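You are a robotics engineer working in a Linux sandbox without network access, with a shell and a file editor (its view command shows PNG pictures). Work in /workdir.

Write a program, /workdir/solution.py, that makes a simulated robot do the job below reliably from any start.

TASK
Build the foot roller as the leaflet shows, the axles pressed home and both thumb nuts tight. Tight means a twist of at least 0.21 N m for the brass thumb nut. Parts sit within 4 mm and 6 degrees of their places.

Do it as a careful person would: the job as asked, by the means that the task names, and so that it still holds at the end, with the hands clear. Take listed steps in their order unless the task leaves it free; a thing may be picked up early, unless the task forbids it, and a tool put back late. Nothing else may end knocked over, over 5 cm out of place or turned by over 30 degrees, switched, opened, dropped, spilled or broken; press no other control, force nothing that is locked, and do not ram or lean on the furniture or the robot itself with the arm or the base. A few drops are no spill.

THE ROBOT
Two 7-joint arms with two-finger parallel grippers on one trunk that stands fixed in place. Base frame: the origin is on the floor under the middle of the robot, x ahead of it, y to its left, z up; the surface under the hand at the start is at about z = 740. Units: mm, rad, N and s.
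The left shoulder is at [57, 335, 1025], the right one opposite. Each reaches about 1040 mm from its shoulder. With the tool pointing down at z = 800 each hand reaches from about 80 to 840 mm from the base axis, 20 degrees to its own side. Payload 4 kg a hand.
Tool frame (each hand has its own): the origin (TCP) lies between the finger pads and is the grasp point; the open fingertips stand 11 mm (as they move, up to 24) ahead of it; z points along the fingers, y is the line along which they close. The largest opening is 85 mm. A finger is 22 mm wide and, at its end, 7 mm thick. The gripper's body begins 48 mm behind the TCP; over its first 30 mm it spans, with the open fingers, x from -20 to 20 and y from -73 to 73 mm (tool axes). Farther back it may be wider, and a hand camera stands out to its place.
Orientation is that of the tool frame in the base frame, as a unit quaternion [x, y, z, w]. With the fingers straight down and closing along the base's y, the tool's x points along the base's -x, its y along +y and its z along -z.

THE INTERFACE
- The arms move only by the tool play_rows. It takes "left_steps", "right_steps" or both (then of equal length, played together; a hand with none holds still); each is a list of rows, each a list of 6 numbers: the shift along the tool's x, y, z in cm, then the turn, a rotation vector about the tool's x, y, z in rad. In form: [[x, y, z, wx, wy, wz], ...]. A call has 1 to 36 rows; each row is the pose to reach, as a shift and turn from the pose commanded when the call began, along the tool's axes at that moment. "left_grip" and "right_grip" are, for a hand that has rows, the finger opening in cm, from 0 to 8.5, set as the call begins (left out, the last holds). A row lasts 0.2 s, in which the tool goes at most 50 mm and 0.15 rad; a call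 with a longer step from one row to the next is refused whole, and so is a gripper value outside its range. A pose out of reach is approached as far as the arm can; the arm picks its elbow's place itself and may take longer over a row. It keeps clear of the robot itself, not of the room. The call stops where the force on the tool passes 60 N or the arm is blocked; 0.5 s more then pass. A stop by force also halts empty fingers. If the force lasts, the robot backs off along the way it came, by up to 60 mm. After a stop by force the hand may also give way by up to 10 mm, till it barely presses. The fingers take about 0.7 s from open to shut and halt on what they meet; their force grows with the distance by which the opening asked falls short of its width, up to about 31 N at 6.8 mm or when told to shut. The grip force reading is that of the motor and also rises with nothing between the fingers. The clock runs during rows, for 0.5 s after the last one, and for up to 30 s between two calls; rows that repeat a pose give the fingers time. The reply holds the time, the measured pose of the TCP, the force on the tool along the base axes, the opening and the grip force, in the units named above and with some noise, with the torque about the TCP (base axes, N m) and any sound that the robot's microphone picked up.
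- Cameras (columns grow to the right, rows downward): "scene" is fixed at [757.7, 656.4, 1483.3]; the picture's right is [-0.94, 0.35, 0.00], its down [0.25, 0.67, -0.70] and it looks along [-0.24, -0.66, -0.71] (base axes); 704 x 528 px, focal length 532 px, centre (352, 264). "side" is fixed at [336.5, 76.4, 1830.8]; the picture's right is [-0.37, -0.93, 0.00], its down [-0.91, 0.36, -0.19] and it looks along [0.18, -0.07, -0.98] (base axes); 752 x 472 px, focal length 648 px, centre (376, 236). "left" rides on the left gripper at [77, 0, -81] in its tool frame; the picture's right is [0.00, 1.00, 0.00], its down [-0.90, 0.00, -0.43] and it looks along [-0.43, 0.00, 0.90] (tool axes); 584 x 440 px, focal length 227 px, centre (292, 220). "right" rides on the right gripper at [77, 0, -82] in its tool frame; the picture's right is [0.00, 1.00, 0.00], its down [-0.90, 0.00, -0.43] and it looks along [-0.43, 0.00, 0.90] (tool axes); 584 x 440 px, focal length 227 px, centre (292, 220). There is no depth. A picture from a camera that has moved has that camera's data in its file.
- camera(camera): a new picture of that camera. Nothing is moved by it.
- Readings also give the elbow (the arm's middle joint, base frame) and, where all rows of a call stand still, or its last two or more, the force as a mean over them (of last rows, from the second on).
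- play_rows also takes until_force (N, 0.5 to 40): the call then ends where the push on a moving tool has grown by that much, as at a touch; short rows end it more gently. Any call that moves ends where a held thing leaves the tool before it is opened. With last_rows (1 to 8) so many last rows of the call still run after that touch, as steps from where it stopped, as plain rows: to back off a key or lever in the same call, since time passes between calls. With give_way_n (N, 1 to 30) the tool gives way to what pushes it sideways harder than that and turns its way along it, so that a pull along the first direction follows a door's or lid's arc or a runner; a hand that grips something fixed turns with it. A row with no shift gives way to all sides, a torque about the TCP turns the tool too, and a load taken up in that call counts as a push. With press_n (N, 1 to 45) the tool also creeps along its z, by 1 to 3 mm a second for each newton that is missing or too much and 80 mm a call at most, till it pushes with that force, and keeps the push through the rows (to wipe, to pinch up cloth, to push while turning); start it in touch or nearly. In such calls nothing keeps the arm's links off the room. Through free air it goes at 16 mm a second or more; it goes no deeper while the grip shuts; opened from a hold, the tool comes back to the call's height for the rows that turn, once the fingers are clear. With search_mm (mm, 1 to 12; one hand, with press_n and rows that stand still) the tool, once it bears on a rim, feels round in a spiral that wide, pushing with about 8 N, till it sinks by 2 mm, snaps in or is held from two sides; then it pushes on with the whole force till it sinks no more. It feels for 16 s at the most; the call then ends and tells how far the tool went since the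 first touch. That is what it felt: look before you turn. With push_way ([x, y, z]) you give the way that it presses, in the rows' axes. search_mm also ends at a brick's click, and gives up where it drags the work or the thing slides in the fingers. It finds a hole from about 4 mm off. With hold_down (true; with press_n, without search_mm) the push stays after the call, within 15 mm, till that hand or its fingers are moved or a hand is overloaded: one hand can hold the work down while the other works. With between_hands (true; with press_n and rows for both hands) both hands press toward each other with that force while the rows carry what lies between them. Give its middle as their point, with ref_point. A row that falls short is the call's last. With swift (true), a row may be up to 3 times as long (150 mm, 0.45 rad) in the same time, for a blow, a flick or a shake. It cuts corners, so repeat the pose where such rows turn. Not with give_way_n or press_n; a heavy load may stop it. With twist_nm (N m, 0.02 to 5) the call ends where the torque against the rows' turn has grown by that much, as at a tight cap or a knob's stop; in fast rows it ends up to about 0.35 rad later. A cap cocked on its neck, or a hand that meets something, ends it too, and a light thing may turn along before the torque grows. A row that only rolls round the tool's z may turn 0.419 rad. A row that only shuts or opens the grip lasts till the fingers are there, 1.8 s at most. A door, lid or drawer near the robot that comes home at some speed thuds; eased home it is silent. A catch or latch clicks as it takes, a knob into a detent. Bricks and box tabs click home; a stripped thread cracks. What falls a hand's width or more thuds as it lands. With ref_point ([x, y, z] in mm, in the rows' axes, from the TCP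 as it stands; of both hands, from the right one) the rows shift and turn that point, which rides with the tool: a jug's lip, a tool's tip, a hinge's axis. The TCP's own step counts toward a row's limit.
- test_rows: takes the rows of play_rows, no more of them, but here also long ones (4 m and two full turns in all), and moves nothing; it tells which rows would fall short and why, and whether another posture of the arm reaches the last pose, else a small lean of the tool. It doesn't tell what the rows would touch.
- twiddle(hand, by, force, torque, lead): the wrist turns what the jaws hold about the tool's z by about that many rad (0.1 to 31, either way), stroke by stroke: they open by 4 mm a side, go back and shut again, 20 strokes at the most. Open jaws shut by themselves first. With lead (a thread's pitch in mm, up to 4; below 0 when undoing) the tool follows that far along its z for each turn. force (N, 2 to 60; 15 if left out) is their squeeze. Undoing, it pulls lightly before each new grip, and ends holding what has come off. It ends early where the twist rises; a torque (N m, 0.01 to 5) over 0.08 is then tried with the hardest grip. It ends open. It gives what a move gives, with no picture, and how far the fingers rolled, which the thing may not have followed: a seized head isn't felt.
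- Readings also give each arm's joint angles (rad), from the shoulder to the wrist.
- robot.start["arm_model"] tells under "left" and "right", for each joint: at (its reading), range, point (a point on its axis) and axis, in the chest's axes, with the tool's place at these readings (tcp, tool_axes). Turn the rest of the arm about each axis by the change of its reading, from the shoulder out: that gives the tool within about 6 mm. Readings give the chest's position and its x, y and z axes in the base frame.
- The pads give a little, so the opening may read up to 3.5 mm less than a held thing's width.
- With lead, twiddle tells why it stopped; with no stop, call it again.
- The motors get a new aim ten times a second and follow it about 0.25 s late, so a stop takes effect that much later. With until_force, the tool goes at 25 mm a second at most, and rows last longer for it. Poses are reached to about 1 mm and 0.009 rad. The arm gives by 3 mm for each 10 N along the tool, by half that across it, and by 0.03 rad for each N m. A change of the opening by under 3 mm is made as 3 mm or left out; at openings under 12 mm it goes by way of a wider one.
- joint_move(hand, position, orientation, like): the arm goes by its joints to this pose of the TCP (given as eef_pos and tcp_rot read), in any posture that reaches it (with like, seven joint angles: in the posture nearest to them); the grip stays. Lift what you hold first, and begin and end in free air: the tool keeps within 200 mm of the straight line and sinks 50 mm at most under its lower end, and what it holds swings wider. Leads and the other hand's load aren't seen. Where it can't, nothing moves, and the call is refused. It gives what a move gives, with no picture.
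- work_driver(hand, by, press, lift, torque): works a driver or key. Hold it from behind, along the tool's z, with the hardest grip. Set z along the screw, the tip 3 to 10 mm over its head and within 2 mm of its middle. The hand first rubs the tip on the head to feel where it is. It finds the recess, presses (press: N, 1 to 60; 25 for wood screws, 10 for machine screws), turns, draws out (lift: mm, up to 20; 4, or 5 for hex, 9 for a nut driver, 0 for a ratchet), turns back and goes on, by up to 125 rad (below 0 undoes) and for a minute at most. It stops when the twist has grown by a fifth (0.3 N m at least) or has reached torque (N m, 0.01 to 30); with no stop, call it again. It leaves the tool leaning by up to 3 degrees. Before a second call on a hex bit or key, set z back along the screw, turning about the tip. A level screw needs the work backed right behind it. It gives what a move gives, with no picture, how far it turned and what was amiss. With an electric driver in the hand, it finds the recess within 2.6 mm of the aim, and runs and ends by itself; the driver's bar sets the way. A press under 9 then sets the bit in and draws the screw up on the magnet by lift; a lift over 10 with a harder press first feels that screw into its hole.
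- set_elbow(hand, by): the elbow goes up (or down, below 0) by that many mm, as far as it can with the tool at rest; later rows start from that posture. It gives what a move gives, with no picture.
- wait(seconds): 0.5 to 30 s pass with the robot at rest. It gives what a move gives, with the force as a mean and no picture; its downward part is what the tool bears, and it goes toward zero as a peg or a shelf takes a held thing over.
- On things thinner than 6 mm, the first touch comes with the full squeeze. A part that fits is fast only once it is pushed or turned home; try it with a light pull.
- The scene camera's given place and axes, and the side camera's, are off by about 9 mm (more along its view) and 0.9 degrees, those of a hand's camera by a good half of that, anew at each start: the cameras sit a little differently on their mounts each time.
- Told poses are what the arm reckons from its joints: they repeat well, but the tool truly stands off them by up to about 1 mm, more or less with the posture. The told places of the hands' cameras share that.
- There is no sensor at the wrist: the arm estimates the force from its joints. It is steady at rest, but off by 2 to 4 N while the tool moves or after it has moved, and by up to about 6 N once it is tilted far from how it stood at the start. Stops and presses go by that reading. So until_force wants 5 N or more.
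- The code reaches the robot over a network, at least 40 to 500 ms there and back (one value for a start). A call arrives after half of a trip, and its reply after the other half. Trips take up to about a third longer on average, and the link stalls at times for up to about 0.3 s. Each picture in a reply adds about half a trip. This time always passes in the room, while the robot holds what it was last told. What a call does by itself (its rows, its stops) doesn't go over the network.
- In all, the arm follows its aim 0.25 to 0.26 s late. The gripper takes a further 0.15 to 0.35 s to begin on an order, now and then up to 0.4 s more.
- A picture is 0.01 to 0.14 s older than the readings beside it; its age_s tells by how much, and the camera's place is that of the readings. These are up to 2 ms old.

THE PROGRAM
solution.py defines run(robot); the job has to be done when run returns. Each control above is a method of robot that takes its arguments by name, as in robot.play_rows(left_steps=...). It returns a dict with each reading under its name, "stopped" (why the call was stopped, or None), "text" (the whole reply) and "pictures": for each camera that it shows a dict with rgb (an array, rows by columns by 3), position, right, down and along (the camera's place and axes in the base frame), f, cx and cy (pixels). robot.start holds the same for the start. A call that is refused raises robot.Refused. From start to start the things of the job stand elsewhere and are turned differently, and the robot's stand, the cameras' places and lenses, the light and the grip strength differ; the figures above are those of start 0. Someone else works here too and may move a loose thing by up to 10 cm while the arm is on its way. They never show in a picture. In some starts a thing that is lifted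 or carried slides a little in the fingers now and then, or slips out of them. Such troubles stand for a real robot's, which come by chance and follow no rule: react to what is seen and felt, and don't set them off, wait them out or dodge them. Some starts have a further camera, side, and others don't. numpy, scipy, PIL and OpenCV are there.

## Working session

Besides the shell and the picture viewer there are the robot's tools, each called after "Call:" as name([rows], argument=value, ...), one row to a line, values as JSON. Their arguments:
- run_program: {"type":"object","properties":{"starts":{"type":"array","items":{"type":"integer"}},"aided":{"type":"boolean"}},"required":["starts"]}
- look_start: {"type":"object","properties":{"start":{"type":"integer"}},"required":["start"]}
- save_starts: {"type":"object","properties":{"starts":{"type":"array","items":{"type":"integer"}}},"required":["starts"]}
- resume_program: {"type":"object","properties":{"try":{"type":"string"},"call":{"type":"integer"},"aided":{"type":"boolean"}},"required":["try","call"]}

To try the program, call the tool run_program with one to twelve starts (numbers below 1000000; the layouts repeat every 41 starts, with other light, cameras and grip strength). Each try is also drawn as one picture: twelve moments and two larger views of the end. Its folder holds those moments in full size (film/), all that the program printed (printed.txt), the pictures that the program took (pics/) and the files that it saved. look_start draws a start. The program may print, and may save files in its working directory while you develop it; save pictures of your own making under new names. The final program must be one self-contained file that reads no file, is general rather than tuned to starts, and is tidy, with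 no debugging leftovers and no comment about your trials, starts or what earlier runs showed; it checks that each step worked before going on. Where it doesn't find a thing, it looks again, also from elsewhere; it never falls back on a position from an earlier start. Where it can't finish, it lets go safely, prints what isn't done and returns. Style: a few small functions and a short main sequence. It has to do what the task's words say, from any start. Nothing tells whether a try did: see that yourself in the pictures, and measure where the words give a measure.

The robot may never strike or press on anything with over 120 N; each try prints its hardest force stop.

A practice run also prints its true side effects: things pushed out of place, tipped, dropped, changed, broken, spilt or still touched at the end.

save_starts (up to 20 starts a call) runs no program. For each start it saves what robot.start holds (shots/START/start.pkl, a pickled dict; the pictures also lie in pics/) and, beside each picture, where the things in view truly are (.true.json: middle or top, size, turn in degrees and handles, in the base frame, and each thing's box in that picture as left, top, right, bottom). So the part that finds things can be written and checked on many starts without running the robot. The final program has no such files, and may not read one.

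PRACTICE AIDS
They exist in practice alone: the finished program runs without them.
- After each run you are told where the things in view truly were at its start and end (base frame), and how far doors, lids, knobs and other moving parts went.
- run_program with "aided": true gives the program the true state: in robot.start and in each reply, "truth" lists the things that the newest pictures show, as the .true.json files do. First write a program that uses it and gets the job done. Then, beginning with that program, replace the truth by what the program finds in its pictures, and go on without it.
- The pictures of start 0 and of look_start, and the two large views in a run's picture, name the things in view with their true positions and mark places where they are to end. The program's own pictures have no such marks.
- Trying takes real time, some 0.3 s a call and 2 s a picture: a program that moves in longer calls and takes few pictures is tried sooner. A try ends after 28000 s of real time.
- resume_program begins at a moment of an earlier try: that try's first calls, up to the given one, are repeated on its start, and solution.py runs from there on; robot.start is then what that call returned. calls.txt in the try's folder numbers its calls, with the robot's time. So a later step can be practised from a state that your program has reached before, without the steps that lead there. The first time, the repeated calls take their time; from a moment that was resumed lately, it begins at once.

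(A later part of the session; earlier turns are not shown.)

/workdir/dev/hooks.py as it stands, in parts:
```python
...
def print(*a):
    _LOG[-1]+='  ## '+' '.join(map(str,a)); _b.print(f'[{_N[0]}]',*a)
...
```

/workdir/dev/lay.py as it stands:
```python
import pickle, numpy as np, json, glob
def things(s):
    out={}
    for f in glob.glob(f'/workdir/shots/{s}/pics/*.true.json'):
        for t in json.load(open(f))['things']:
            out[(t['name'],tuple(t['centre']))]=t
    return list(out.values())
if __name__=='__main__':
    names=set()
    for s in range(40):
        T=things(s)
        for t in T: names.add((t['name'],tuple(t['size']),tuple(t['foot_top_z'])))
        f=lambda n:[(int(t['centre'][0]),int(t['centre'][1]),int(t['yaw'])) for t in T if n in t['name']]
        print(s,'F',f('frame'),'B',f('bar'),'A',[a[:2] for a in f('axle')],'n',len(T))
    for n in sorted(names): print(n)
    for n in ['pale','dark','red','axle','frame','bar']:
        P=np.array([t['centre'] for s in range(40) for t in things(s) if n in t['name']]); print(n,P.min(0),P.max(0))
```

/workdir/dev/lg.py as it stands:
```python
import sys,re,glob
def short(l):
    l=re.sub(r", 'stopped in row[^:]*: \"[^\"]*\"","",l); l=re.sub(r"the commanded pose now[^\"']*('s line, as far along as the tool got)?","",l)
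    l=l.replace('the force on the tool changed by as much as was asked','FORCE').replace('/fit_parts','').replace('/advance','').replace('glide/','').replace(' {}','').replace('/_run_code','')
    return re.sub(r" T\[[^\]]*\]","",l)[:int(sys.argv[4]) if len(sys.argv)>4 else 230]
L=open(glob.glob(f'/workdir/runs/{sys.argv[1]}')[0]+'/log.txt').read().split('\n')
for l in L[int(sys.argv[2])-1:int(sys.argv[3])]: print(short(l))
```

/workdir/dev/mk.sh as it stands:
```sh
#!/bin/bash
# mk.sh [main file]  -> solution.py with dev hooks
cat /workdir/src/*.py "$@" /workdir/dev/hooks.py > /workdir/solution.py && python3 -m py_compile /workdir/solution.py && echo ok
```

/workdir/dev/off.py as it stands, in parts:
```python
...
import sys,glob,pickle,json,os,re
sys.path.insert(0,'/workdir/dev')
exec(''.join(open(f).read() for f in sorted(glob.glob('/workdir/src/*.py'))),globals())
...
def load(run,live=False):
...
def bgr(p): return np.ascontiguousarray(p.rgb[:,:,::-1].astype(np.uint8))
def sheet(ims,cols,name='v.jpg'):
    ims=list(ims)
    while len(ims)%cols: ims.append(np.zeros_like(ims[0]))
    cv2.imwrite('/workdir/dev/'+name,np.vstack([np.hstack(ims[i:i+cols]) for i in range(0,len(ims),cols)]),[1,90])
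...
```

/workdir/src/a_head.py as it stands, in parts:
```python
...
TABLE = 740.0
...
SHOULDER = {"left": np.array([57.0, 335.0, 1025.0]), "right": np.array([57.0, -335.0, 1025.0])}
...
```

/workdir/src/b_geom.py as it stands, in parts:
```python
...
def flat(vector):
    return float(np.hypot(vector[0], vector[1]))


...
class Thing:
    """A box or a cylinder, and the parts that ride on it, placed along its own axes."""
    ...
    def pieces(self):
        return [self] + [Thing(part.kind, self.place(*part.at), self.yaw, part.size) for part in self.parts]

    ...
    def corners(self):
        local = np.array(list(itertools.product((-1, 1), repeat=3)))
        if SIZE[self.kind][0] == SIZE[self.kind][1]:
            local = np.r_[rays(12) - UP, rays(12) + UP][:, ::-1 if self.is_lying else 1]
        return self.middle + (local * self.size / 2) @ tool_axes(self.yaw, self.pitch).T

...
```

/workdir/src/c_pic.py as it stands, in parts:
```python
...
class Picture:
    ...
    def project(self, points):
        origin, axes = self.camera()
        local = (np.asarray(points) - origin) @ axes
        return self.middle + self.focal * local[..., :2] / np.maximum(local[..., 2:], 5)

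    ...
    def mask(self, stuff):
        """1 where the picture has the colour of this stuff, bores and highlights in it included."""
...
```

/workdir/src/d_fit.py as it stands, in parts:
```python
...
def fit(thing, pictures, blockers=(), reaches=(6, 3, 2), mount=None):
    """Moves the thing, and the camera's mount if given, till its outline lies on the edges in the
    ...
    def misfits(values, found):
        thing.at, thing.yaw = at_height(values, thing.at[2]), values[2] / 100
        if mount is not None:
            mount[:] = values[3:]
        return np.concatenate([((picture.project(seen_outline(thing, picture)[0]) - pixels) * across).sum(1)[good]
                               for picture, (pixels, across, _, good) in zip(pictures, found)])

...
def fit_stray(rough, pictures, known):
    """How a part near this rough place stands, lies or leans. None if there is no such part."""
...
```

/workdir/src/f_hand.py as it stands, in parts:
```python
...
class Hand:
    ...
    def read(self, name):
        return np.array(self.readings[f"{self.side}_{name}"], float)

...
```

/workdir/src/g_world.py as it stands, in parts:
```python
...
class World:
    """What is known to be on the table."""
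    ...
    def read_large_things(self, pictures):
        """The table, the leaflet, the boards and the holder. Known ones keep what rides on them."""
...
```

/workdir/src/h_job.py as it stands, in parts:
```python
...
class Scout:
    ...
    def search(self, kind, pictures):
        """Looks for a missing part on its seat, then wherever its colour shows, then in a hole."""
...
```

```bash
cd /workdir && sed -i 's/thing.at, thing.yaw = at_height(values, thing.at\[2\]), values\[2\] \/ 100/thing.at, thing.yaw = at_height(values[:2], thing.at[2]), values[2] \/ 100/' src/d_fit.py && grep -n "at_height(values" src/d_fit.py && cat > dev/t13.py <<'E'
import sys; sys.path.insert(0,'/workdir/dev')
from off import *
import time
for s in (0,1,6):
    P,m=load(f'013_start{s}')
    print(s,[(p.side[0],p.tag.split('/')[1][:4]) for p in P])
    w=World(); t=time.time(); w.read_large_things(P[:8]); print([(x.kind,x.at[:2].round(1)) for x in w.things],time.time()-t)
    side=P[8].side; ov=[p for p in P[:8] if p.side==side]
    boards=[x for x in w.things if x.kind in('frame','bar')]
    board=min(boards,key=lambda b:flat(b.at-SHOULDER[side])+80*(b.kind=='frame'))
    blockers=[piece for piece in w.pieces({"frame","holder"}) if piece.is_round]
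    trial=replace(board); t=time.time()
    print(fit(trial,ov+P[8:12],blockers,(16,10,6,3,2,2),m[side]),fit(trial,P[8:12],blockers,[2]),m[side],trial.at,time.time()-t)
E
OMP_NUM_THREADS=1 python3 dev/t13.py && bash dev/mk.sh
```

```text
56:        thing.at, thing.yaw = at_height(values[:2], thing.at[2]), values[2] / 100
0 [('l', 'over'), ('l', 'over'), ('l', 'over'), ('l', 'over'), ('r', 'over'), ('r', 'over'), ('r', 'over'), ('r', 'over'), ('r', 'cali'), ('r', 'cali'), ('r', 'cali'), ('r', 'cali')]
[('leaflet', array([887.5, 193.8])), ('bar', array([ 363.7, -119.3])), ('frame', array([486.4,  -6.1])), ('holder', array([ 582., -381.]))] 2.878603935241699
(977, 986) (544, 544) [-4.43 -3.83  1.04  0.04 -2.76 -3.46] [ 363.33 -112.4   740.  ] 0.20153021812438965
1 [('l', 'over'), ('l', 'over'), ('l', 'over'), ('l', 'over'), ('r', 'over'), ('r', 'over'), ('r', 'over'), ('r', 'over'), ('r', 'cali'), ('r', 'cali'), ('r', 'cali'), ('r', 'cali')]
[('leaflet', array([794.2, 549.2])), ('bar', array([412. , 153.8])), ('frame', array([747.2, 169.8])), ('holder', array([711., -63.]))] 2.8658127784729004
(930, 930) (544, 544) [ 0.13  1.16 -0.28  5.41 -1.81  2.31] [413.09 155.52 740.  ] 0.185502290725708
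6 [('l', 'over'), ('l', 'over'), ('l', 'over'), ('l', 'over'), ('r', 'over'), ('r', 'over'), ('r', 'over'), ('r', 'over'), ('r', 'cali'), ('r', 'cali'), ('r', 'cali'), ('r', 'cali')]
[('leaflet', array([765.4, 439.1])), ('bar', array([356.7, 165.8])), ('frame', array([507.8, 201.9])), ('holder', array([654., -63.]))] 2.827779769897461
(857, 857) (544, 544) [ 3.36  1.1  -6.34  2.18 -3.44 -7.78] [347.39 163.39 740.  ] 0.1932201385498047
ok
```

Call:
run_program(starts=[0,1,6], aided=true)

```text
start 0: the program ran to its end; ended at 1737 s after 680 calls; force stops 0; side effects: none; picture: runs/014_start0/film.png
truly, at the start (base frame, mm): foot roller frame middle [487.0, 1.0, 817.0], turned -107.0 degrees; wooden side bar middle [363.0, -111.0, 748.0], turned 81.0 degrees; pale ribbed roller middle [609.0, 52.0, 767.0], turned -127.0 degrees; pale ribbed roller middle [502.0, 328.0, 767.0], turned 54.0 degrees; pale ribbed roller middle [673.0, 326.0, 767.0], turned 53.0 degrees; pale ribbed roller middle [609.0, 229.0, 767.0], turned -156.0 degrees; dark knobbed roller middle [466.0, 186.0, 767.0], turned 87.0 degrees; dark knobbed roller middle [513.0, 254.0, 767.0], turned -154.0 degrees; dark knobbed roller middle [701.0, 84.0, 767.0], turned -153.0 degrees; dark knobbed roller middle [603.0, 145.0, 767.0], turned 145.0 degrees; red fluted roller middle [569.0, -152.0, 758.0], turned -162.0 degrees; red fluted roller middle [348.0, -344.0, 758.0], turned -153.0 degrees; red fluted roller middle [411.0, -243.0, 758.0], turned -20.0 degrees; steel axle middle [591.0, -322.0, 812.0], turned 172.0 degrees; steel axle middle [585.0, -372.0, 812.0], turned 172.0 degrees; steel axle middle [578.0, -421.0, 812.0], turned 172.0 degrees
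truly, at the end (base frame, mm): foot roller frame middle [460.0, -1.0, 817.0], turned -108.0 degrees; wooden side bar middle [461.0, 0.0, 875.0], turned 72.0 degrees; pale ribbed roller middle [430.0, -90.0, 785.0], turned -133.0 degrees; pale ribbed roller middle [490.0, 89.0, 839.0], turned 0.0 degrees; pale ribbed roller middle [430.0, -90.0, 839.0], turned -10.0 degrees; pale ribbed roller middle [490.0, 89.0, 785.0], turned 115.0 degrees; dark knobbed roller middle [475.0, 44.0, 785.0], turned 7.0 degrees; dark knobbed roller middle [445.0, -46.0, 839.0], turned 119.0 degrees; dark knobbed roller middle [476.0, 44.0, 839.0], turned 138.0 degrees; dark knobbed roller middle [445.0, -46.0, 785.0], turned 70.0 degrees; red fluted roller middle [460.0, 0.0, 776.0], turned 143.0 degrees; red fluted roller middle [461.0, 0.0, 847.0], turned -85.0 degrees; red fluted roller middle [461.0, 0.0, 812.0], turned 25.0 degrees; steel axle middle [475.0, 44.0, 813.0], turned -151.0 degrees; steel axle middle [460.0, -1.0, 813.0], turned -148.0 degrees; steel axle middle [445.0, -45.0, 813.0], turned -143.0 degrees
[154] Trouble: the pale does not show on its seat.
[211] Trouble: the pale does not go onto its seat.
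[262] Trouble: the pale does not go onto its seat.
[319] Trouble: the pale does not go onto its seat.
[379] Trouble: the pale does not go onto its seat.
[434] Trouble: no such part is in sight.
[669] nut the twist at the wrist rose to the torque asked for 5.806172503529183 
[677] nut the twist at the wrist rose to the torque asked for 7.006172503529115 
[677] The foot roller is built.

start 1: the program ran to its end; ended at 1176 s after 452 calls; force stops 0; side effects: none; picture: runs/014_start1/film.png
truly, at the start (base frame, mm): foot roller frame middle [749.0, 177.0, 817.0], turned 149.0 degrees; wooden side bar middle [413.0, 155.0, 748.0], turned -76.0 degrees; pale ribbed roller middle [419.0, 432.0, 767.0], turned -159.0 degrees; pale ribbed roller middle [654.0, 471.0, 767.0], turned 91.0 degrees; pale ribbed roller middle [598.0, 315.0, 767.0], turned -28.0 degrees; pale ribbed roller middle [403.0, 584.0, 767.0], turned -70.0 degrees; dark knobbed roller middle [533.0, 178.0, 767.0], turned -178.0 degrees; dark knobbed roller middle [489.0, 254.0, 767.0], turned -38.0 degrees; dark knobbed roller middle [663.0, 391.0, 767.0], turned -122.0 degrees; dark knobbed roller middle [560.0, 462.0, 767.0], turned -176.0 degrees; red fluted roller middle [561.0, -35.0, 758.0], turned 135.0 degrees; red fluted roller middle [541.0, 100.0, 758.0], turned 75.0 degrees; red fluted roller middle [554.0, -123.0, 758.0], turned -176.0 degrees; steel axle middle [702.0, -12.0, 812.0], turned -167.0 degrees; steel axle middle [713.0, -61.0, 812.0], turned -167.0 degrees; steel axle middle [725.0, -109.0, 812.0], turned -167.0 degrees
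truly, at the end (base frame, mm): foot roller frame middle [610.0, 241.0, 817.0], turned 126.0 degrees; wooden side bar middle [611.0, 241.0, 875.0], turned -54.0 degrees; pale ribbed roller middle [666.0, 165.0, 839.0], turned 96.0 degrees; pale ribbed roller middle [556.0, 317.0, 839.0], turned 40.0 degrees; pale ribbed roller middle [556.0, 317.0, 785.0], turned -69.0 degrees; pale ribbed roller middle [666.0, 165.0, 785.0], turned -91.0 degrees; dark knobbed roller middle [583.0, 279.0, 785.0], turned 155.0 degrees; dark knobbed roller middle [583.0, 279.0, 839.0], turned -66.0 degrees; dark knobbed roller middle [638.0, 204.0, 785.0], turned 180.0 degrees; dark knobbed roller middle [637.0, 203.0, 839.0], turned 136.0 degrees; red fluted roller middle [611.0, 240.0, 812.0], turned 124.0 degrees; red fluted roller middle [610.0, 240.0, 847.0], turned 68.0 degrees; red fluted roller middle [611.0, 241.0, 776.0], turned 170.0 degrees; steel axle middle [610.0, 241.0, 813.0], turned -173.0 degrees; steel axle middle [638.0, 203.0, 813.0], turned 173.0 degrees; steel axle middle [583.0, 279.0, 813.0], turned -92.0 degrees
[174] Trouble: the pale does not show on its seat.
[442] nut the twist at the wrist rose to the torque asked for 5.806172503529183 
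[450] nut the twist at the wrist rose to the torque asked for 5.20617250352916 
[450] The foot roller is built.

start 6: the program ran to its end; ended at 884 s after 476 calls; force stops 0; side effects: none; picture: runs/014_start6/film.png
truly, at the start (base frame, mm): foot roller frame middle [505.0, 201.0, 817.0], turned -78.0 degrees; wooden side bar middle [348.0, 163.0, 748.0], turned -83.0 degrees; pale ribbed roller middle [385.0, 359.0, 767.0], turned 103.0 degrees; pale ribbed roller middle [424.0, 227.0, 767.0], turned -86.0 degrees; pale ribbed roller middle [441.0, 568.0, 767.0], turned 136.0 degrees; pale ribbed roller middle [281.0, 357.0, 767.0], turned 120.0 degrees; dark knobbed roller middle [530.0, 427.0, 767.0], turned -78.0 degrees; dark knobbed roller middle [619.0, 218.0, 767.0], turned -157.0 degrees; dark knobbed roller middle [275.0, 589.0, 767.0], turned 22.0 degrees; dark knobbed roller middle [289.0, 425.0, 767.0], turned 69.0 degrees; red fluted roller middle [593.0, -160.0, 758.0], turned 149.0 degrees; red fluted roller middle [457.0, -88.0, 758.0], turned 115.0 degrees; red fluted roller middle [591.0, -271.0, 758.0], turned -43.0 degrees; steel axle middle [645.0, -18.0, 812.0], turned -168.0 degrees; steel axle middle [655.0, -66.0, 812.0], turned -168.0 degrees; steel axle middle [666.0, -115.0, 812.0], turned -168.0 degrees
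truly, at the end (base frame, mm): foot roller frame middle [506.0, 204.0, 817.0], turned -78.0 degrees; wooden side bar middle [348.0, 163.0, 748.0], turned -83.0 degrees; pale ribbed roller middle [487.0, 296.0, 785.0], turned 54.0 degrees; pale ribbed roller middle [525.0, 112.0, 785.0], turned -82.0 degrees; pale ribbed roller middle [525.0, 111.0, 839.0], turned 68.0 degrees; pale ribbed roller middle [486.0, 296.0, 839.0], turned 48.0 degrees; dark knobbed roller middle [495.0, 250.0, 785.0], turned -153.0 degrees; dark knobbed roller middle [668.0, 235.0, 757.0], turned -75.0 degrees; dark knobbed roller middle [496.0, 250.0, 839.0], turned -90.0 degrees; dark knobbed roller middle [272.0, 499.0, 757.0], turned -7.0 degrees; red fluted roller middle [593.0, -160.0, 758.0], turned 149.0 degrees; red fluted roller middle [457.0, -88.0, 758.0], turned 115.0 degrees; red fluted roller middle [591.0, -271.0, 758.0], turned -43.0 degrees; steel axle middle [506.0, 204.0, 813.0], turned -153.0 degrees; steel axle middle [515.0, 158.0, 813.0], turned 160.0 degrees; steel axle middle [496.0, 250.0, 813.0], turned -106.0 degrees
[175] Trouble: the dark slipped out of the left hand.
[241] Trouble: the dark is not where it was.
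[274] Trouble: the dark is not where it was.
[305] Trouble: the dark is not where it was.
[337] Trouble: the dark is not where it was.
[369] Trouble: the dark is not where it was.
[406] Trouble: the fingers did not shut on the dark.
[443] Trouble: the dark slipped out of the left hand.
[474] Trouble: the dark is not where it was.
[474] Stopped after too many attempts. Not done: dark on seat -1 is missing; red on seat 0 is missing; bar on seat 0 is missing; nut on seat -2 is missing; nut on seat 2 is missing.
```

View /workdir/runs/014_start0/film.png

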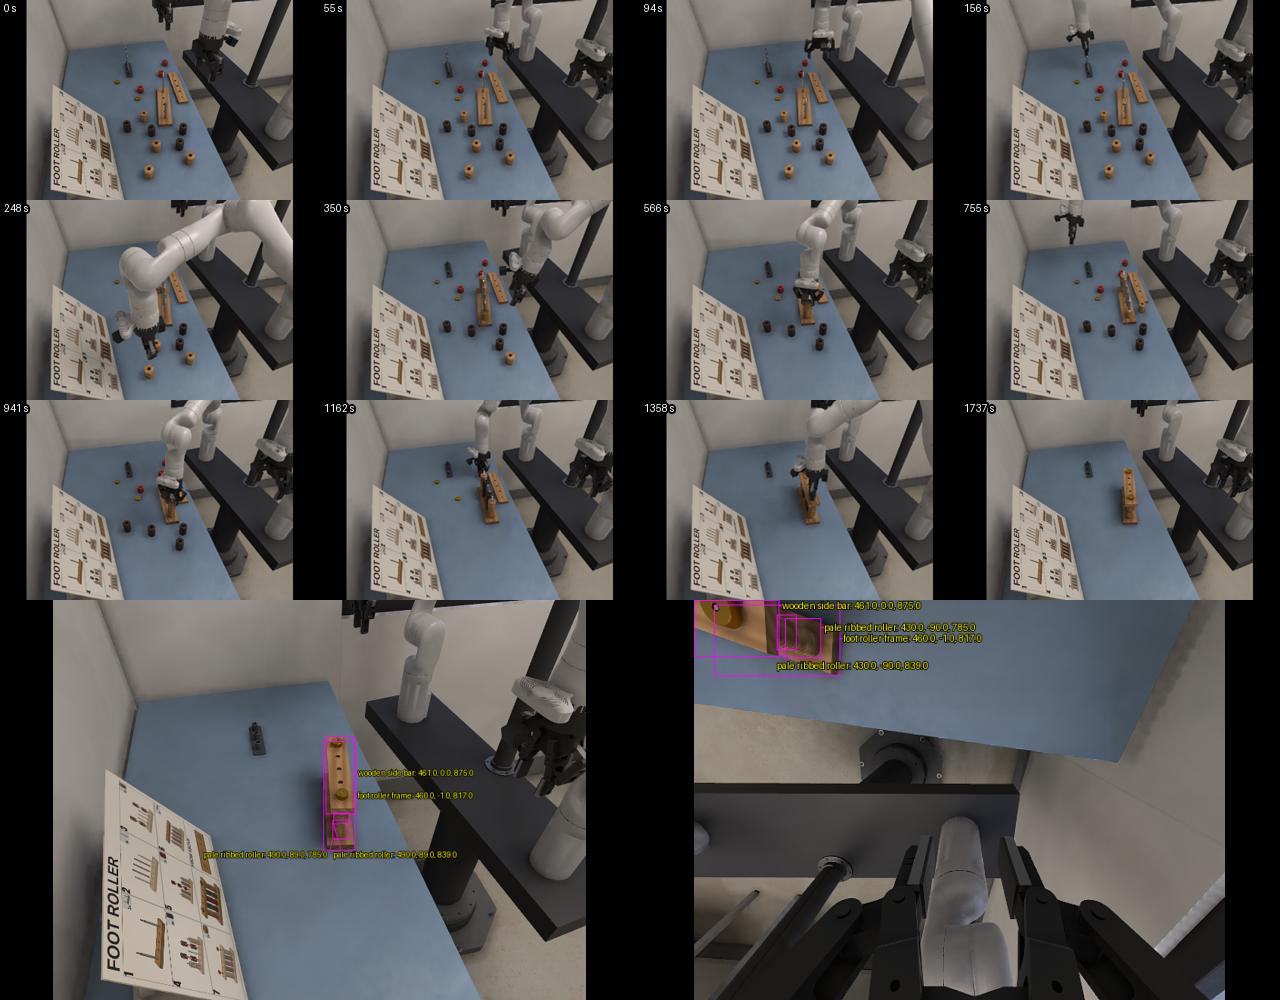

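```bash
cd /workdir && ls runs/014_start0/pics | wc -l && python3 dev/lg.py 014_start0 138 156 200; echo; python3 dev/lg.py 014_start0 196 214 200
```

```text
394
138 t279.2 l go/travel/pick {'left_grip': np.float64(4.9)} p[609.4, 228.4, 935.4] h-0.190 l-0.006 F[-2.6, 2.2, 0.7] o49.9 g0.1
139 t280.5 l go/travel/pick {'left_grip': np.float64(4.9)} p[608.4, 228.5, 933.9] h-0.192 l0.004 F[-2.4, 1.7, 1.5] o49.9 g0.1
140 look #35
141 t283.0 l pick p[608.7, 229.5, 828.8] h-0.190 l-0.001 F[-1.8, 1.8, 0.7] o49.9 g0.1
142 look #36
143 t286.2 l feel/pick {'until_force': 8} p[608.9, 229.5, 794.9] h-0.190 l0.000 F[-0.2, 0.9, 2.3] o49.9 g0.1
144 t288.3 l grip/pick {'left_grip': 0.0} p[609.0, 229.4, 795.2] h-0.192 l0.000 F[-0.1, 0.9, 2.3] o33.5 g30.4
145 look #37
146 t290.4 l rise/go/travel/mount p[608.6, 229.1, 857.2] h-0.190 l0.000 F[-0.4, 0.1, 0.3] o33.5 g29.7
147 t293.3 l go/travel/mount p[516.8, 90.3, 970.3] h-1.274 l-0.003 F[-1.0, 1.8, 0.6] o33.5 g30.6
148 look #38
149 t295.1 l mount p[516.8, 91.5, 967.8] h-1.273 l0.001 F[-1.0, 1.5, 1.7] o33.5 g30.6
150 t298.4 l feel/lower_onto/mount {'until_force': 8} p[517.8, 91.5, 946.0] h-1.273 l0.003 F[-1.3, 0.7, 2.5] o33.5 g30.2
151 t303.5 l feel/lower_onto/mount {'until_force': 8} p[517.5, 91.3, 848.2] h-1.273 l-0.002 F[-0.7, 0.7, 3.8] o33.5 g30.6
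152 t305.3 l grip/let_go/mount {'left_grip': 4.55} p[518.0, 91.3, 848.8] h-1.273 l-0.004 F[-0.6, 0.8, 2.6] o45.5 g0.0
153 t306.8 l rise/mount p[517.8, 91.1, 957.9] h-1.274 l-0.005 F[-3.2, 1.2, -0.9] o45.5 g0.1
154 look #39  ## Trouble: the pale does not show on its seat.
155 t308.6 l rise/go/travel/look_from p[517.7, 91.3, 960.4] h-1.273 l-0.006 F[-3.1, 1.0, -1.0] o45.5 g0.1
156 t311.4 l go/travel/look_from/overlook {'left_grip': 8.5} p[333.3, 293.3, 1045.6] h-0.147 l0.119 F[0.4, -0.1, 2.1] o85.3 g0.2

196 t380.8 l pick p[501.4, 327.8, 829.8] h-0.016 l-0.002 F[-1.1, 1.4, 2.0] o49.1 g0.0
197 look #55
198 t383.9 l feel/pick {'until_force': 8} p[501.6, 327.8, 794.8] h-0.016 l-0.004 F[0.2, 1.1, 1.1] o49.1 g0.1
199 t386.0 l grip/pick {'left_grip': 0.0} p[501.8, 327.8, 795.1] h-0.016 l-0.004 F[0.1, 1.1, 1.3] o35.1 g31.0
200 look #56
201 t388.5 l rise/go/travel/mount p[501.5, 327.8, 868.2] h-0.016 l-0.004 F[-1.6, 0.0, 0.3] o35.1 g31.3
202 t391.8 l go/travel/mount p[517.2, 91.0, 970.2] h0.555 l0.006 F[-1.2, -0.4, -0.7] o35.1 g30.9
203 t394.0 l raise_elbow/go/travel/mount {'by': 200} p[517.2, 91.3, 970.2] h0.555 l0.006 F[-2.2, 0.2, 0.6] o35.1 g30.8 {'left hand out of reach, approached as far as the arm can': 'row 1'}
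204 look #57
205 t395.7 l mount p[518.4, 91.1, 967.4] h0.563 l-0.002 F[-2.8, 1.3, 2.2] o35.1 g31.1
206 t398.9 l feel/lower_onto/mount {'until_force': 8} p[517.4, 91.0, 945.8] h0.564 l-0.000 F[-2.3, 3.3, 1.1] o35.1 g30.8
207 t403.6 l feel/lower_onto/mount {'until_force': 8} p[517.4, 90.6, 866.5] h0.557 l-0.001 F[-1.9, 0.8, 1.2] o35.1 g31.1 {'stopped': "stopped in row 19 (left hand): FORCE; "}
208 t421.1 l feel_round/lower_onto/mount {'press_n': 12, 'push_way': [0.0013731699407895526, 0.00247410793996485, 0.999995996589094], 'search_mm': 5} p[513.5, 86.1, 865.5] h0.557 l0.002 F[1.1, -1.3, 6
209 t422.4 l feel/lower_onto/mount {'until_force': 8} p[513.4, 85.7, 864.5] h0.555 l0.002 F[-1.5, 0.4, -1.0] o35.1 g30.6 {'stopped': "stopped in row 3 (left hand): FORCE; "}
210 t440.1 l feel_round/lower_onto/mount {'press_n': 12, 'push_way': [-0.0016551062426289806, -0.008787254882363527, 0.9999600215883426], 'search_mm': 5} p[509.5, 88.8, 861.7] h0.551 l0.003 F[-2.0, -3
211 t441.8 l feel/lower_onto/mount {'until_force': 8} p[510.3, 88.8, 861.3] h0.559 l0.000 F[-1.2, 0.6, 1.7] o35.1 g31.1 {'stopped': "stopped in row 4 (left hand): FORCE; "}  ## Trouble: the pale does 
212 t444.0 l rise/go/travel/put_down p[511.1, 87.8, 969.2] h0.559 l-0.001 F[-0.5, 0.2, 1.2] o35.1 g31.2
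213 t445.7 l go/travel/put_down/set_aside p[437.5, 108.8, 883.4] h0.249 l0.000 F[0.1, 0.6, 0.9] o35.1 g31.0
214 t446.8 l go/travel/put_down/set_aside p[438.2, 108.6, 856.3] h0.249 l-0.002 F[0.5, -0.9, 0.0] o35.1 g30.7
```

```bash
cd /workdir && grep -n "does not show" runs/014_start1/log.txt | cut -c1-60; cat > dev/t14.py <<'E'
import sys; sys.path.insert(0,'/workdir/dev')
from off import *
ims=[]
for s in (0,1):
    P,m=load(f'014_start{s}',True)
    i=int(re.search(r'look #(\d+)  ## Trouble: the pale does not show',open(f'runs/014_start{s}/log.txt').read()).group(1))
    p=P[i]; im=bgr(p); mk=im.copy(); mk[p.mask('wood')>0]=(0,255,0); mk[p.mask('brass')>0]=(255,0,255)
    ims+=[cv2.resize(x[120:340,180:400],None,fx=2,fy=2) for x in (im,mk)]
sheet(ims,4)
E
OMP_NUM_THREADS=1 python3 dev/t14.py
```

```text
174:174 look #44  ## Trouble: the pale does not show on its 
```

View /workdir/dev/v.jpg

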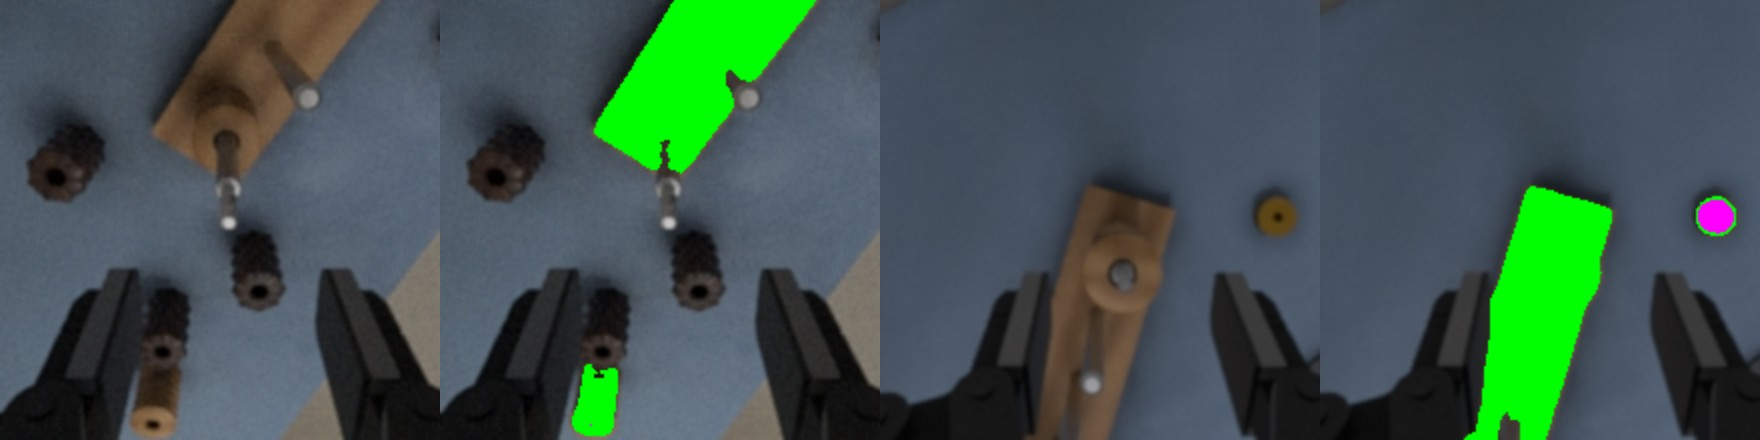

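```bash
cd /workdir && python3 dev/lg.py 014_start6 173 245 130 | grep -v "rise/\|raise_elbow" | cut -c1-125
```

```text
173 t353.9 l grip/pick {'left_grip': 0.0} p[619.1, 218.6, 795.5] h-0.206 l-0.002 F[2.8, -1.2, 0.7] o33.7 g23.2
174 look #47
177 t360.2 l go/travel/look_from/overlook {'left_grip': 8.5} p[333.6, 293.1, 1045.0] h-0.151 l0.117 F[0.5, -1.2, 0.3] o85.3 g
178 look #48
179 t363.9 l go/travel/look_from/overlook {'left_grip': 8.5} p[571.6, 258.2, 1046.2] h-0.151 l0.261 F[0.4, 1.7, -0.8] o85.3 g
180 look #49
181 t367.1 l go/travel/look_from/overlook {'left_grip': 8.5} p[494.4, 1.6, 1045.2] h-0.647 l0.263 F[0.0, -0.5, 0.0] o85.3 g0.
182 look #50
183 t370.6 l go/travel/look_from/overlook {'left_grip': 8.5} p[319.7, 59.3, 1045.6] h-0.808 l0.090 F[-0.1, -1.1, -0.6] o85.3 
184 look #51
185 t373.6 l go/park/travel/look_from p[267.8, 336.0, 1079.8] h-0.004 l-0.002 F[-0.3, -0.4, 1.3] o85.3 g0.1
186 t375.2 r go/travel/look_from/overlook {'right_grip': 8.5} p[334.1, -293.0, 1052.2] h0.152 l0.118 F[-0.5, -0.2, 1.0] o85.3
187 t376.4 r go/travel/look_from/overlook {'right_grip': 8.5} p[333.8, -293.5, 1044.8] h0.151 l0.117 F[0.3, -0.5, 0.2] o85.3 
188 look #52
189 t379.4 r go/travel/look_from/overlook {'right_grip': 8.5} p[571.6, -258.4, 1046.4] h0.147 l0.263 F[-1.3, 0.6, 0.0] o85.3 
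190 look #53
191 t382.8 r go/travel/look_from/overlook {'right_grip': 8.5} p[493.9, -1.2, 1044.7] h0.649 l0.263 F[0.6, 0.5, -0.7] o85.3 g0
192 look #54
193 t385.5 r go/travel/look_from/overlook {'right_grip': 8.5} p[318.9, -60.7, 1045.6] h0.806 l0.092 F[1.8, 0.1, 0.3] o85.3 g0
194 look #55
195 t390.5 r go/park/travel/look_from p[268.4, -334.8, 1080.3] h0.002 l0.002 F[0.7, 0.6, -0.6] o85.3 g0.0
196 t394.4 l go/travel/look_from/inspect {'left_grip': 8.5} p[595.3, 106.5, 955.2] h-0.400 l0.298 F[0.7, -2.5, 1.9] o85.3 g0.
197 t395.6 l go/travel/look_from/inspect {'left_grip': 8.5} p[593.4, 105.6, 950.7] h-0.410 l0.304 F[1.4, -2.4, 0.3] o85.3 g0.
198 look #56
199 t398.5 l go/travel/look_from/inspect {'left_grip': 8.5} p[493.9, 251.6, 950.1] h-0.184 l0.305 F[-1.6, -2.8, 0.0] o85.3 g0
200 look #57
201 t401.5 l go/travel/look_from/inspect {'left_grip': 8.5} p[643.0, 350.9, 948.7] h0.026 l0.295 F[0.1, -2.8, -1.4] o85.3 g0.
202 look #58
203 t405.4 l go/travel/pick {'left_grip': np.float64(4.9)} p[528.8, 426.8, 936.3] h0.194 l-0.002 F[2.9, -0.6, 1.7] o49.3 g0.0
204 t406.7 l go/travel/pick {'left_grip': np.float64(4.9)} p[529.6, 427.2, 933.9] h0.194 l-0.004 F[2.3, -0.3, 1.7] o49.3 g0.1
205 look #59
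206 t409.1 l pick p[530.3, 427.7, 829.1] h0.190 l0.002 F[1.6, -1.1, 0.4] o49.3 g0.0
207 look #60
208 t412.4 l feel/pick {'until_force': 8} p[529.8, 426.4, 795.0] h0.190 l0.002 F[2.0, -2.6, -1.8] o49.3 g0.0
209 t414.4 l grip/pick {'left_grip': 0.0} p[529.9, 426.4, 795.4] h0.190 l0.002 F[2.0, -2.5, -2.0] o35.4 g22.6
210 look #61
212 t420.8 l go/travel/mount p[495.7, 249.5, 970.9] h-1.240 l0.003 F[2.9, -0.9, -0.5] o35.4 g22.7
213 t422.1 l go/travel/mount p[496.1, 250.0, 954.5] h-1.230 l0.003 F[2.3, -1.1, -1.3] o35.4 g23.1
214 look #62
215 t423.9 l mount p[496.6, 248.9, 952.5] h-1.240 l0.002 F[2.2, 0.0, -0.6] o35.4 g22.3
216 t428.2 l feel/lower_onto/mount {'until_force': 8} p[495.6, 249.6, 930.9] h-1.240 l0.002 F[4.2, -1.3, 0.5] o35.4 g22.8
217 t433.4 l feel/lower_onto/mount {'until_force': 8} p[495.5, 250.0, 832.7] h-1.240 l-0.006 F[2.4, -1.2, 0.7] o34.7 g23.0
218 t434.9 l grip/let_go/mount {'left_grip': 4.67} p[495.5, 249.9, 833.1] h-1.240 l-0.006 F[1.9, -1.4, 1.3] o47.3 g0.1
220 look #63
221 t442.0 l go/travel/pick {'left_grip': np.float64(4.9)} p[273.8, 589.9, 934.3] h0.869 l0.001 F[1.7, -1.5, -1.5] o50.0 g0.1
222 t443.4 l go/travel/pick {'left_grip': np.float64(4.9)} p[274.0, 589.6, 934.4] h0.865 l0.003 F[1.8, -1.6, -1.6] o50.0 g0.0
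223 look #64
224 t445.9 l pick p[274.5, 588.5, 828.5] h0.865 l-0.004 F[1.0, -0.6, -0.1] o50.0 g0.1
225 look #65
226 t449.2 l feel/pick {'until_force': 8} p[274.5, 589.9, 795.8] h0.865 l-0.002 F[0.7, -1.5, -0.6] o50.0 g0.1
227 t451.3 l grip/pick {'left_grip': 0.0} p[274.8, 590.2, 795.7] h0.865 l0.001 F[0.5, -0.6, -0.2] o34.7 g22.6
228 look #66
230 t457.7 l go/travel/mount p[496.4, 249.3, 971.2] h-0.977 l0.007 F[2.6, -1.6, 0.4] o34.0 g22.6
231 t459.0 l go/travel/mount p[496.1, 249.1, 955.3] h-0.977 l-0.002 F[2.3, -0.5, 0.6] o34.0 g22.4
232 look #67
233 t460.9 l mount p[497.3, 249.6, 952.2] h-0.977 l-0.002 F[1.5, -0.3, 0.5] o34.0 g23.1
234 t464.4 l feel/lower_onto/mount {'until_force': 8} p[496.0, 248.9, 929.7] h-0.977 l-0.002 F[1.8, -0.4, 2.4] o34.0 g22.3
235 t468.1 l feel/lower_onto/mount {'until_force': 8} p[496.6, 249.2, 869.0] h-0.977 l-0.002 F[0.7, 0.0, 0.1] o34.0 g22.9
236 t469.6 l grip/let_go/mount {'left_grip': 4.6} p[496.5, 249.3, 869.0] h-0.977 l-0.002 F[0.6, -0.1, 0.4] o46.2 g0.1
238 look #68
239 t474.7 l go/travel/pick {'left_grip': np.float64(4.9)} p[654.5, 227.1, 934.4] h-0.174 l0.002 F[0.7, -0.9, 1.5] o49.3 g0.0
240 t476.0 l go/travel/pick {'left_grip': np.float64(4.9)} p[654.2, 227.2, 934.7] h-0.184 l-0.006 F[0.5, -0.8, 1.6] o49.3 g0.
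241 look #69  ## Trouble: the dark is not where it was.
243 t481.1 l go/travel/look_from/overlook {'left_grip': 8.5} p[275.3, 266.4, 1044.9] h-0.299 l0.118 F[0.6, -0.1, -1.3] o85.3 
244 look #70
245 t484.1 l go/travel/look_from/overlook {'left_grip': 8.5} p[506.9, 195.8, 1045.5] h-0.298 l0.260 F[-0.3, -1.7, -1.1] o85.3
```

```bash
cd /workdir && cat >> dev/off.py <<'E'
def draw(im,p,t,col=(0,255,0),k=1):
    h=cv2.convexHull(((p.project(t.corners())+.5)*k-.5).astype(np.float32)*16).astype(np.int32); cv2.polylines(im,[h],True,col,1,cv2.LINE_AA,4)
def crop(p,at,things=(),half=45,k=3,mask=None,gain=1.6):
    im=np.clip(bgr(p)*gain,0,255).astype(np.uint8)
    if mask: im[p.mask(mask)>0]=im[p.mask(mask)>0]//2+np.array([120,0,120],np.uint8)
    im=cv2.resize(im,None,fx=k,fy=k,interpolation=cv2.INTER_CUBIC)
    for t,c in zip(things,((0,255,0),(0,0,255),(255,255,0),(0,255,255))):
        if t: draw(im,p,t,c,k)
    return cv2.getRectSubPix(im,(2*half*k,2*half*k),tuple(map(float,p.project(at)*k)))
NAME={'foot roller frame':'frame','wooden side bar':'bar','pale ribbed roller':'pale','dark knobbed roller':'dark','red fluted roller':'red','brass thumb nut':'nut','steel axle':'axle'}
E
cat > dev/t15.py <<'E'
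import sys; sys.path.insert(0,'/workdir/dev')
from off import *
P,m=load('014_start6',True)
print([t for t in P[57].truth if 'dark' in t['name']][:2])
at=np.array([668,235,757.])
part=fit_stray(Thing('dark',[665,230,TABLE]),P[56:59],[]); print(part)
sheet([crop(P[i],at,[part],mask=mk) for mk in (None,'dark') for i in (49,56,57,58,69)],5)
E
OMP_NUM_THREADS=1 python3 dev/t15.py;  python3 dev/lg.py 014_start6 245 476 170 | grep -B1 "##" | cut -c1-170
```

```text
[{'name': 'dark knobbed roller', 'centre': [530.0, 427.0, 767.0], 'size': [35.0, 33.0, 54.0], 'yaw': -78.0, 'tilt': 0, 'foot_top_z': [740.0, 794.0]}, {'name': 'dark knobbed roller', 'centre': [669.0, 229.0, 757.0], 'size': [35.0, 33.0, 54.0], 'yaw': -70.0, 'tilt': 90, 'foot_top_z': [735.0, 779.0]}]
Thing(kind='dark', at=array([668.02, 227.61, 740.  ]), yaw=np.float64(0.34758353330171105), size=(54, 35, 35), pitch=np.float64(0.0), parts=[])
273 t530.1 l pick p[654.0, 233.0, 828.0] h-0.184 l0.150 F[1.6, -0.3, 1.2] o49.3 g0.0
274 look #82  ## Trouble: the dark is not where it was.
--
304 t587.1 l go/travel/pick {'left_grip': np.float64(4.9)} p[654.7, 228.1, 934.2] h-0.707 l0.002 F[0.7, 0.3, 1.1] o49.3 g0.1
305 look #94  ## Trouble: the dark is not where it was.
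--
336 t640.2 l pick p[655.8, 234.3, 827.8] h0.344 l0.000 F[1.4, 0.7, 0.0] o49.3 g0.0
337 look #107  ## Trouble: the dark is not where it was.
--
368 t698.1 l go/travel/pick {'left_grip': np.float64(4.9)} p[653.3, 229.0, 933.5] h-0.704 l0.155 F[1.0, 0.1, -0.7] o49.3 g0.0
369 look #119  ## Trouble: the dark is not where it was.
--
405 t761.0 l grip/pick {'left_grip': 0.0} p[658.7, 234.3, 799.7] h0.342 l0.151 F[2.0, -1.7, 4.4] o0.0 g13.0
406 t763.1 l grip/pick {'left_grip': np.float64(4.9)} p[658.7, 234.4, 800.0] h0.342 l0.148 F[1.9, -1.0, -1.0] o49.6 g0.1  ## Trouble: the fingers did not shut on the dark
--
473 t879.1 l go/travel/pick {'left_grip': np.float64(4.9)} p[272.6, 484.6, 933.9] h0.601 l-0.006 F[0.3, -0.9, 1.9] o49.3 g0.0
474 look #158  ## Trouble: the dark is not where it was.  ## Stopped after too many attempts. Not done: dark on seat -1 is missing; red on seat 0 is missing; bar on seat 
```

View /workdir/dev/v.jpg

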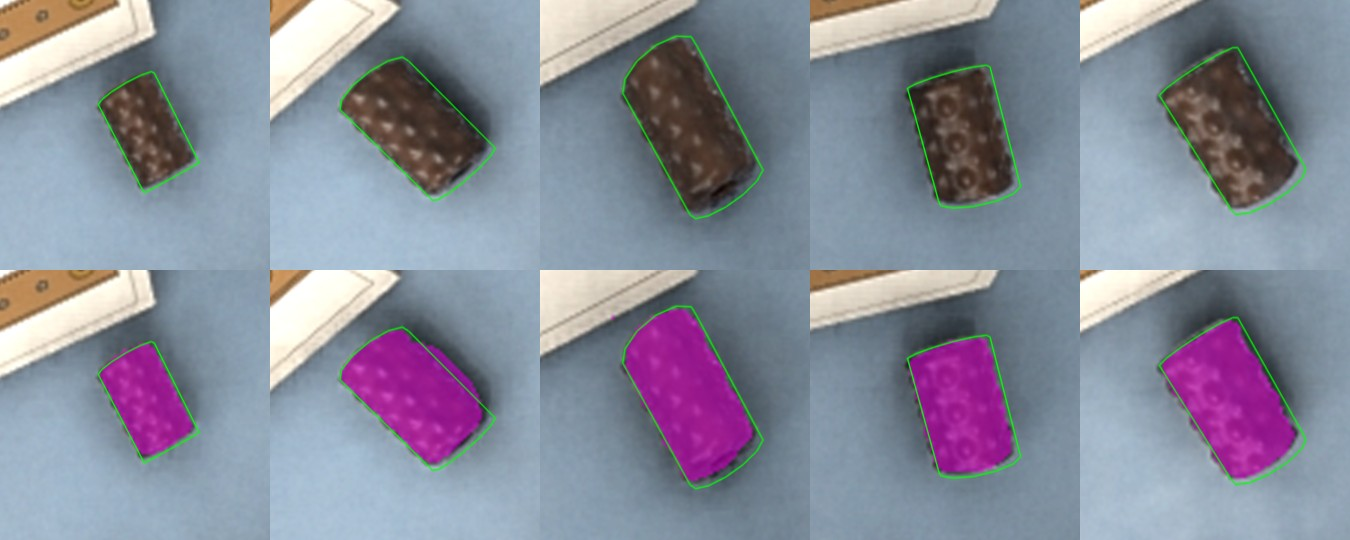

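```bash
cd /workdir && cat > dev/tr.py <<'E'
"""tr.py RUN kind : where things of a kind truly were, whenever that changed"""
import sys,pickle,glob
rec=pickle.load(open(glob.glob(f'/workdir/runs/{sys.argv[1]}')[0]+'/rec.pkl','rb')); seen=[]
lo=int(sys.argv[3]) if len(sys.argv)>3 else 0
for i,r in enumerate(rec):
    for t in r['truth'] or []:
        if sys.argv[2] in t['name']:
            key=[*t['centre'],t['tilt'],t['yaw'] if t['size'][0]>100 or t['tilt'] else 0]
            if not any(max(abs(a-b) for a,b in zip(key,k))<=2 for k in seen):
                seen.append(key)
                if r['call']>=lo: print(f"#{i} c{r['call']} {r['tag'].split('/')[0]}",*[int(k) for k in key],end=' | ')
print()
E
python3 dev/tr.py 014_start1 frame; python3 dev/tr.py 014_start0 frame; grep -h "tighten" runs/014_start[01]/log.txt | grep -v "go/\|rise" | cut -c1-420; python3 - <<'E'
import pickle
rec=pickle.load(open('/workdir/runs/014_start1/rec.pkl','rb'))
print({t['name'] for r in rec for t in r['truth'] or []})
E
```

```text
#0 c8 look_from 749 177 817 0 149 | #25 c105 pick 752 176 817 0 149 | #92 c334 look_from 626 254 817 0 148 | #124 c445 approach 629 260 817 0 144 | 
#0 c7 look_from 487 1 817 0 -107 | #58 c220 look_from 484 -2 817 0 -106 | #73 c271 look_from 480 -4 817 0 -104 | #91 c328 look_from 474 -6 817 0 -103 | #109 c389 look_from 469 -8 817 0 -101 | #124 c434 mount 467 -3 817 0 -100 | #192 c672 approach 456 0 817 0 -105 | 
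665 t1356.2 l approach/tighten {'left_grip': 3.9} p[482.1, 92.2, 936.9] h-0.528 l0.001 F[-0.7, 0.5, 1.1] T[-0.02, -0.29, 0.21] o38.7 g0.3 {}
666 t1358.3 l feel/tighten {'until_force': 8} p[481.7, 91.8, 914.1] h-0.528 l0.004 F[-0.1, 1.4, 1.6] T[-0.18, -0.12, 0.2] o38.7 g0.0 {}
667 t1422.9 l tighten {'by': 31, 'lead': 1.0, 'torque': 0.3} p[482.2, 91.7, 912.6] h-4.184 l0.003 F[-1.6, 0.7, -0.4] T[-0.07, -0.39, -0.06] o40.8 g0.0 {'fingers rolled': 16.232, 'strokes': 6}
668 t1496.2 l tighten {'by': 31, 'lead': 1.0, 'torque': 0.3} p[481.6, 91.2, 909.4] h-4.191 l0.008 F[-1.4, -0.2, -0.9] T[0.18, -0.35, 0.06] o40.8 g0.1 {'fingers rolled': 15.708, 'strokes': 6}
669 t1538.7 l tighten {'by': 31, 'lead': 1.0, 'torque': 0.3} p[480.8, 91.2, 908.9] h-3.246 l-0.008 F[-0.3, 0.2, 0.2] T[-0.02, -0.17, -0.01] o40.8 g0.0 {'stopped': 'the twist at the wrist rose to the torque asked for', 'fingers rolled': 5.986, 'strokes': 4}  ## nut the twist at the wrist rose to the torque asked for 5.806172503529183 
673 t1547.1 l approach/tighten {'left_grip': 3.9} p[432.9, -89.4, 936.9] h-0.825 l-0.003 F[0.7, -1.8, 1.0] T[0.36, 0.04, -0.05] o39.3 g0.0 {}
674 t1549.2 l feel/tighten {'until_force': 8} p[431.8, -90.2, 914.5] h-0.825 l-0.003 F[-0.1, -1.2, 0.9] T[0.28, -0.18, 0.15] o39.3 g0.1 {}
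675 t1613.1 l tighten {'by': 31, 'lead': 1.0, 'torque': 0.3} p[431.2, -90.3, 911.2] h-4.149 l-0.010 F[-1.6, -0.9, 0.4] T[0.23, -0.41, 0.14] o40.8 g0.1 {'fingers rolled': 15.882, 'strokes': 6}
676 t1686.2 l tighten {'by': 31, 'lead': 1.0, 'torque': 0.3} p[431.6, -90.3, 908.8] h-4.157 l-0.007 F[-2.4, -0.7, 0.7] T[0.13, -0.55, 0.02] o40.8 g0.0 {'fingers rolled': 15.708, 'strokes': 6}
677 t1727.9 l tighten {'by': 31, 'lead': 1.0, 'torque': 0.3} p[431.8, -89.9, 907.7] h-3.524 l0.005 F[-1.7, 1.2, 0.7] T[-0.23, -0.42, -0.02] o40.8 g0.1 {'stopped': 'the twist at the wrist rose to the torque asked for', 'fingers rolled': 5.986, 'strokes': 4}  ## nut the twist at the wrist rose to the torque asked for 7.006172503529115   ## The foot roller is built.
438 t783.9 l approach/tighten {'left_grip': 3.9} p[706.5, 206.0, 937.2] h-0.196 l-0.002 F[-0.7, -0.1, -0.6] T[0.24, -0.17, -0.08] o39.5 g0.0 {}
439 t786.0 l feel/tighten {'until_force': 8} p[706.7, 205.5, 914.8] h-0.194 l0.003 F[-0.8, 0.2, 0.0] T[0.3, -0.21, -0.03] o39.5 g0.1 {}
440 t850.2 l tighten {'by': 31, 'lead': 1.0, 'torque': 0.3} p[705.0, 204.4, 911.5] h-3.166 l0.006 F[-1.2, -0.3, 0.4] T[0.39, -0.4, -0.1] o40.9 g0.0 {'fingers rolled': 15.533, 'strokes': 6}
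441 t922.7 l tighten {'by': 31, 'lead': 1.0, 'torque': 0.3} p[704.4, 204.1, 909.3] h-3.170 l-0.008 F[-0.3, 0.6, -1.4] T[0.23, -0.22, -0.12] o40.9 g0.1 {'fingers rolled': 15.708, 'strokes': 6}
442 t972.1 l tighten {'by': 31, 'lead': 1.0, 'torque': 0.3} p[704.8, 204.4, 908.9] h-0.405 l0.001 F[-0.8, 0.1, -0.2] T[0.16, -0.3, -0.01] o40.9 g0.2 {'stopped': 'the twist at the wrist rose to the torque asked for', 'fingers rolled': 6.51, 'strokes': 5}  ## nut the twist at the wrist rose to the torque asked for 5.806172503529183 
446 t978.1 l approach/tighten {'left_grip': 3.9} p[554.4, 315.3, 937.1] h-0.066 l-0.006 F[-0.3, -0.1, -0.1] T[0.11, -0.32, -0.14] o39.2 g0.0 {}
447 t980.2 l feel/tighten {'until_force': 8} p[554.2, 316.3, 914.6] h-0.066 l0.004 F[-2.0, 1.0, -0.4] T[0.07, -0.54, -0.11] o39.2 g0.1 {}
448 t1045.3 l tighten {'by': 31, 'lead': 1.0, 'torque': 0.3} p[553.8, 317.7, 913.1] h-3.552 l0.005 F[-0.4, -0.7, -0.4] T[0.38, -0.23, -0.02] o41.7 g0.1 {'fingers rolled': 16.057, 'strokes': 6}
449 t1105.5 l tighten {'by': 31, 'lead': 1.0, 'torque': 0.3} p[554.0, 317.4, 911.2] h-3.552 l0.004 F[-0.5, -1.1, -0.4] T[0.42, -0.29, -0.05] o42.0 g0.1 {'fingers rolled': 12.566, 'strokes': 5}
450 t1170.2 l tighten {'by': 31, 'lead': 1.0, 'torque': 0.3} p[555.1, 317.2, 909.5] h-2.559 l0.000 F[-0.4, -0.4, -1.8] T[0.42, -0.22, -0.21] o40.9 g0.0 {'stopped': 'the twist at the wrist rose to the torque asked for', 'fingers rolled': 8.762, 'strokes': 6}  ## nut the twist at the wrist rose to the torque asked for 5.20617250352916   ## The foot roller is built.
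{'foot roller frame', 'red fluted roller', 'steel axle', 'dark knobbed roller', 'pale ribbed roller', 'wooden side bar'}
```

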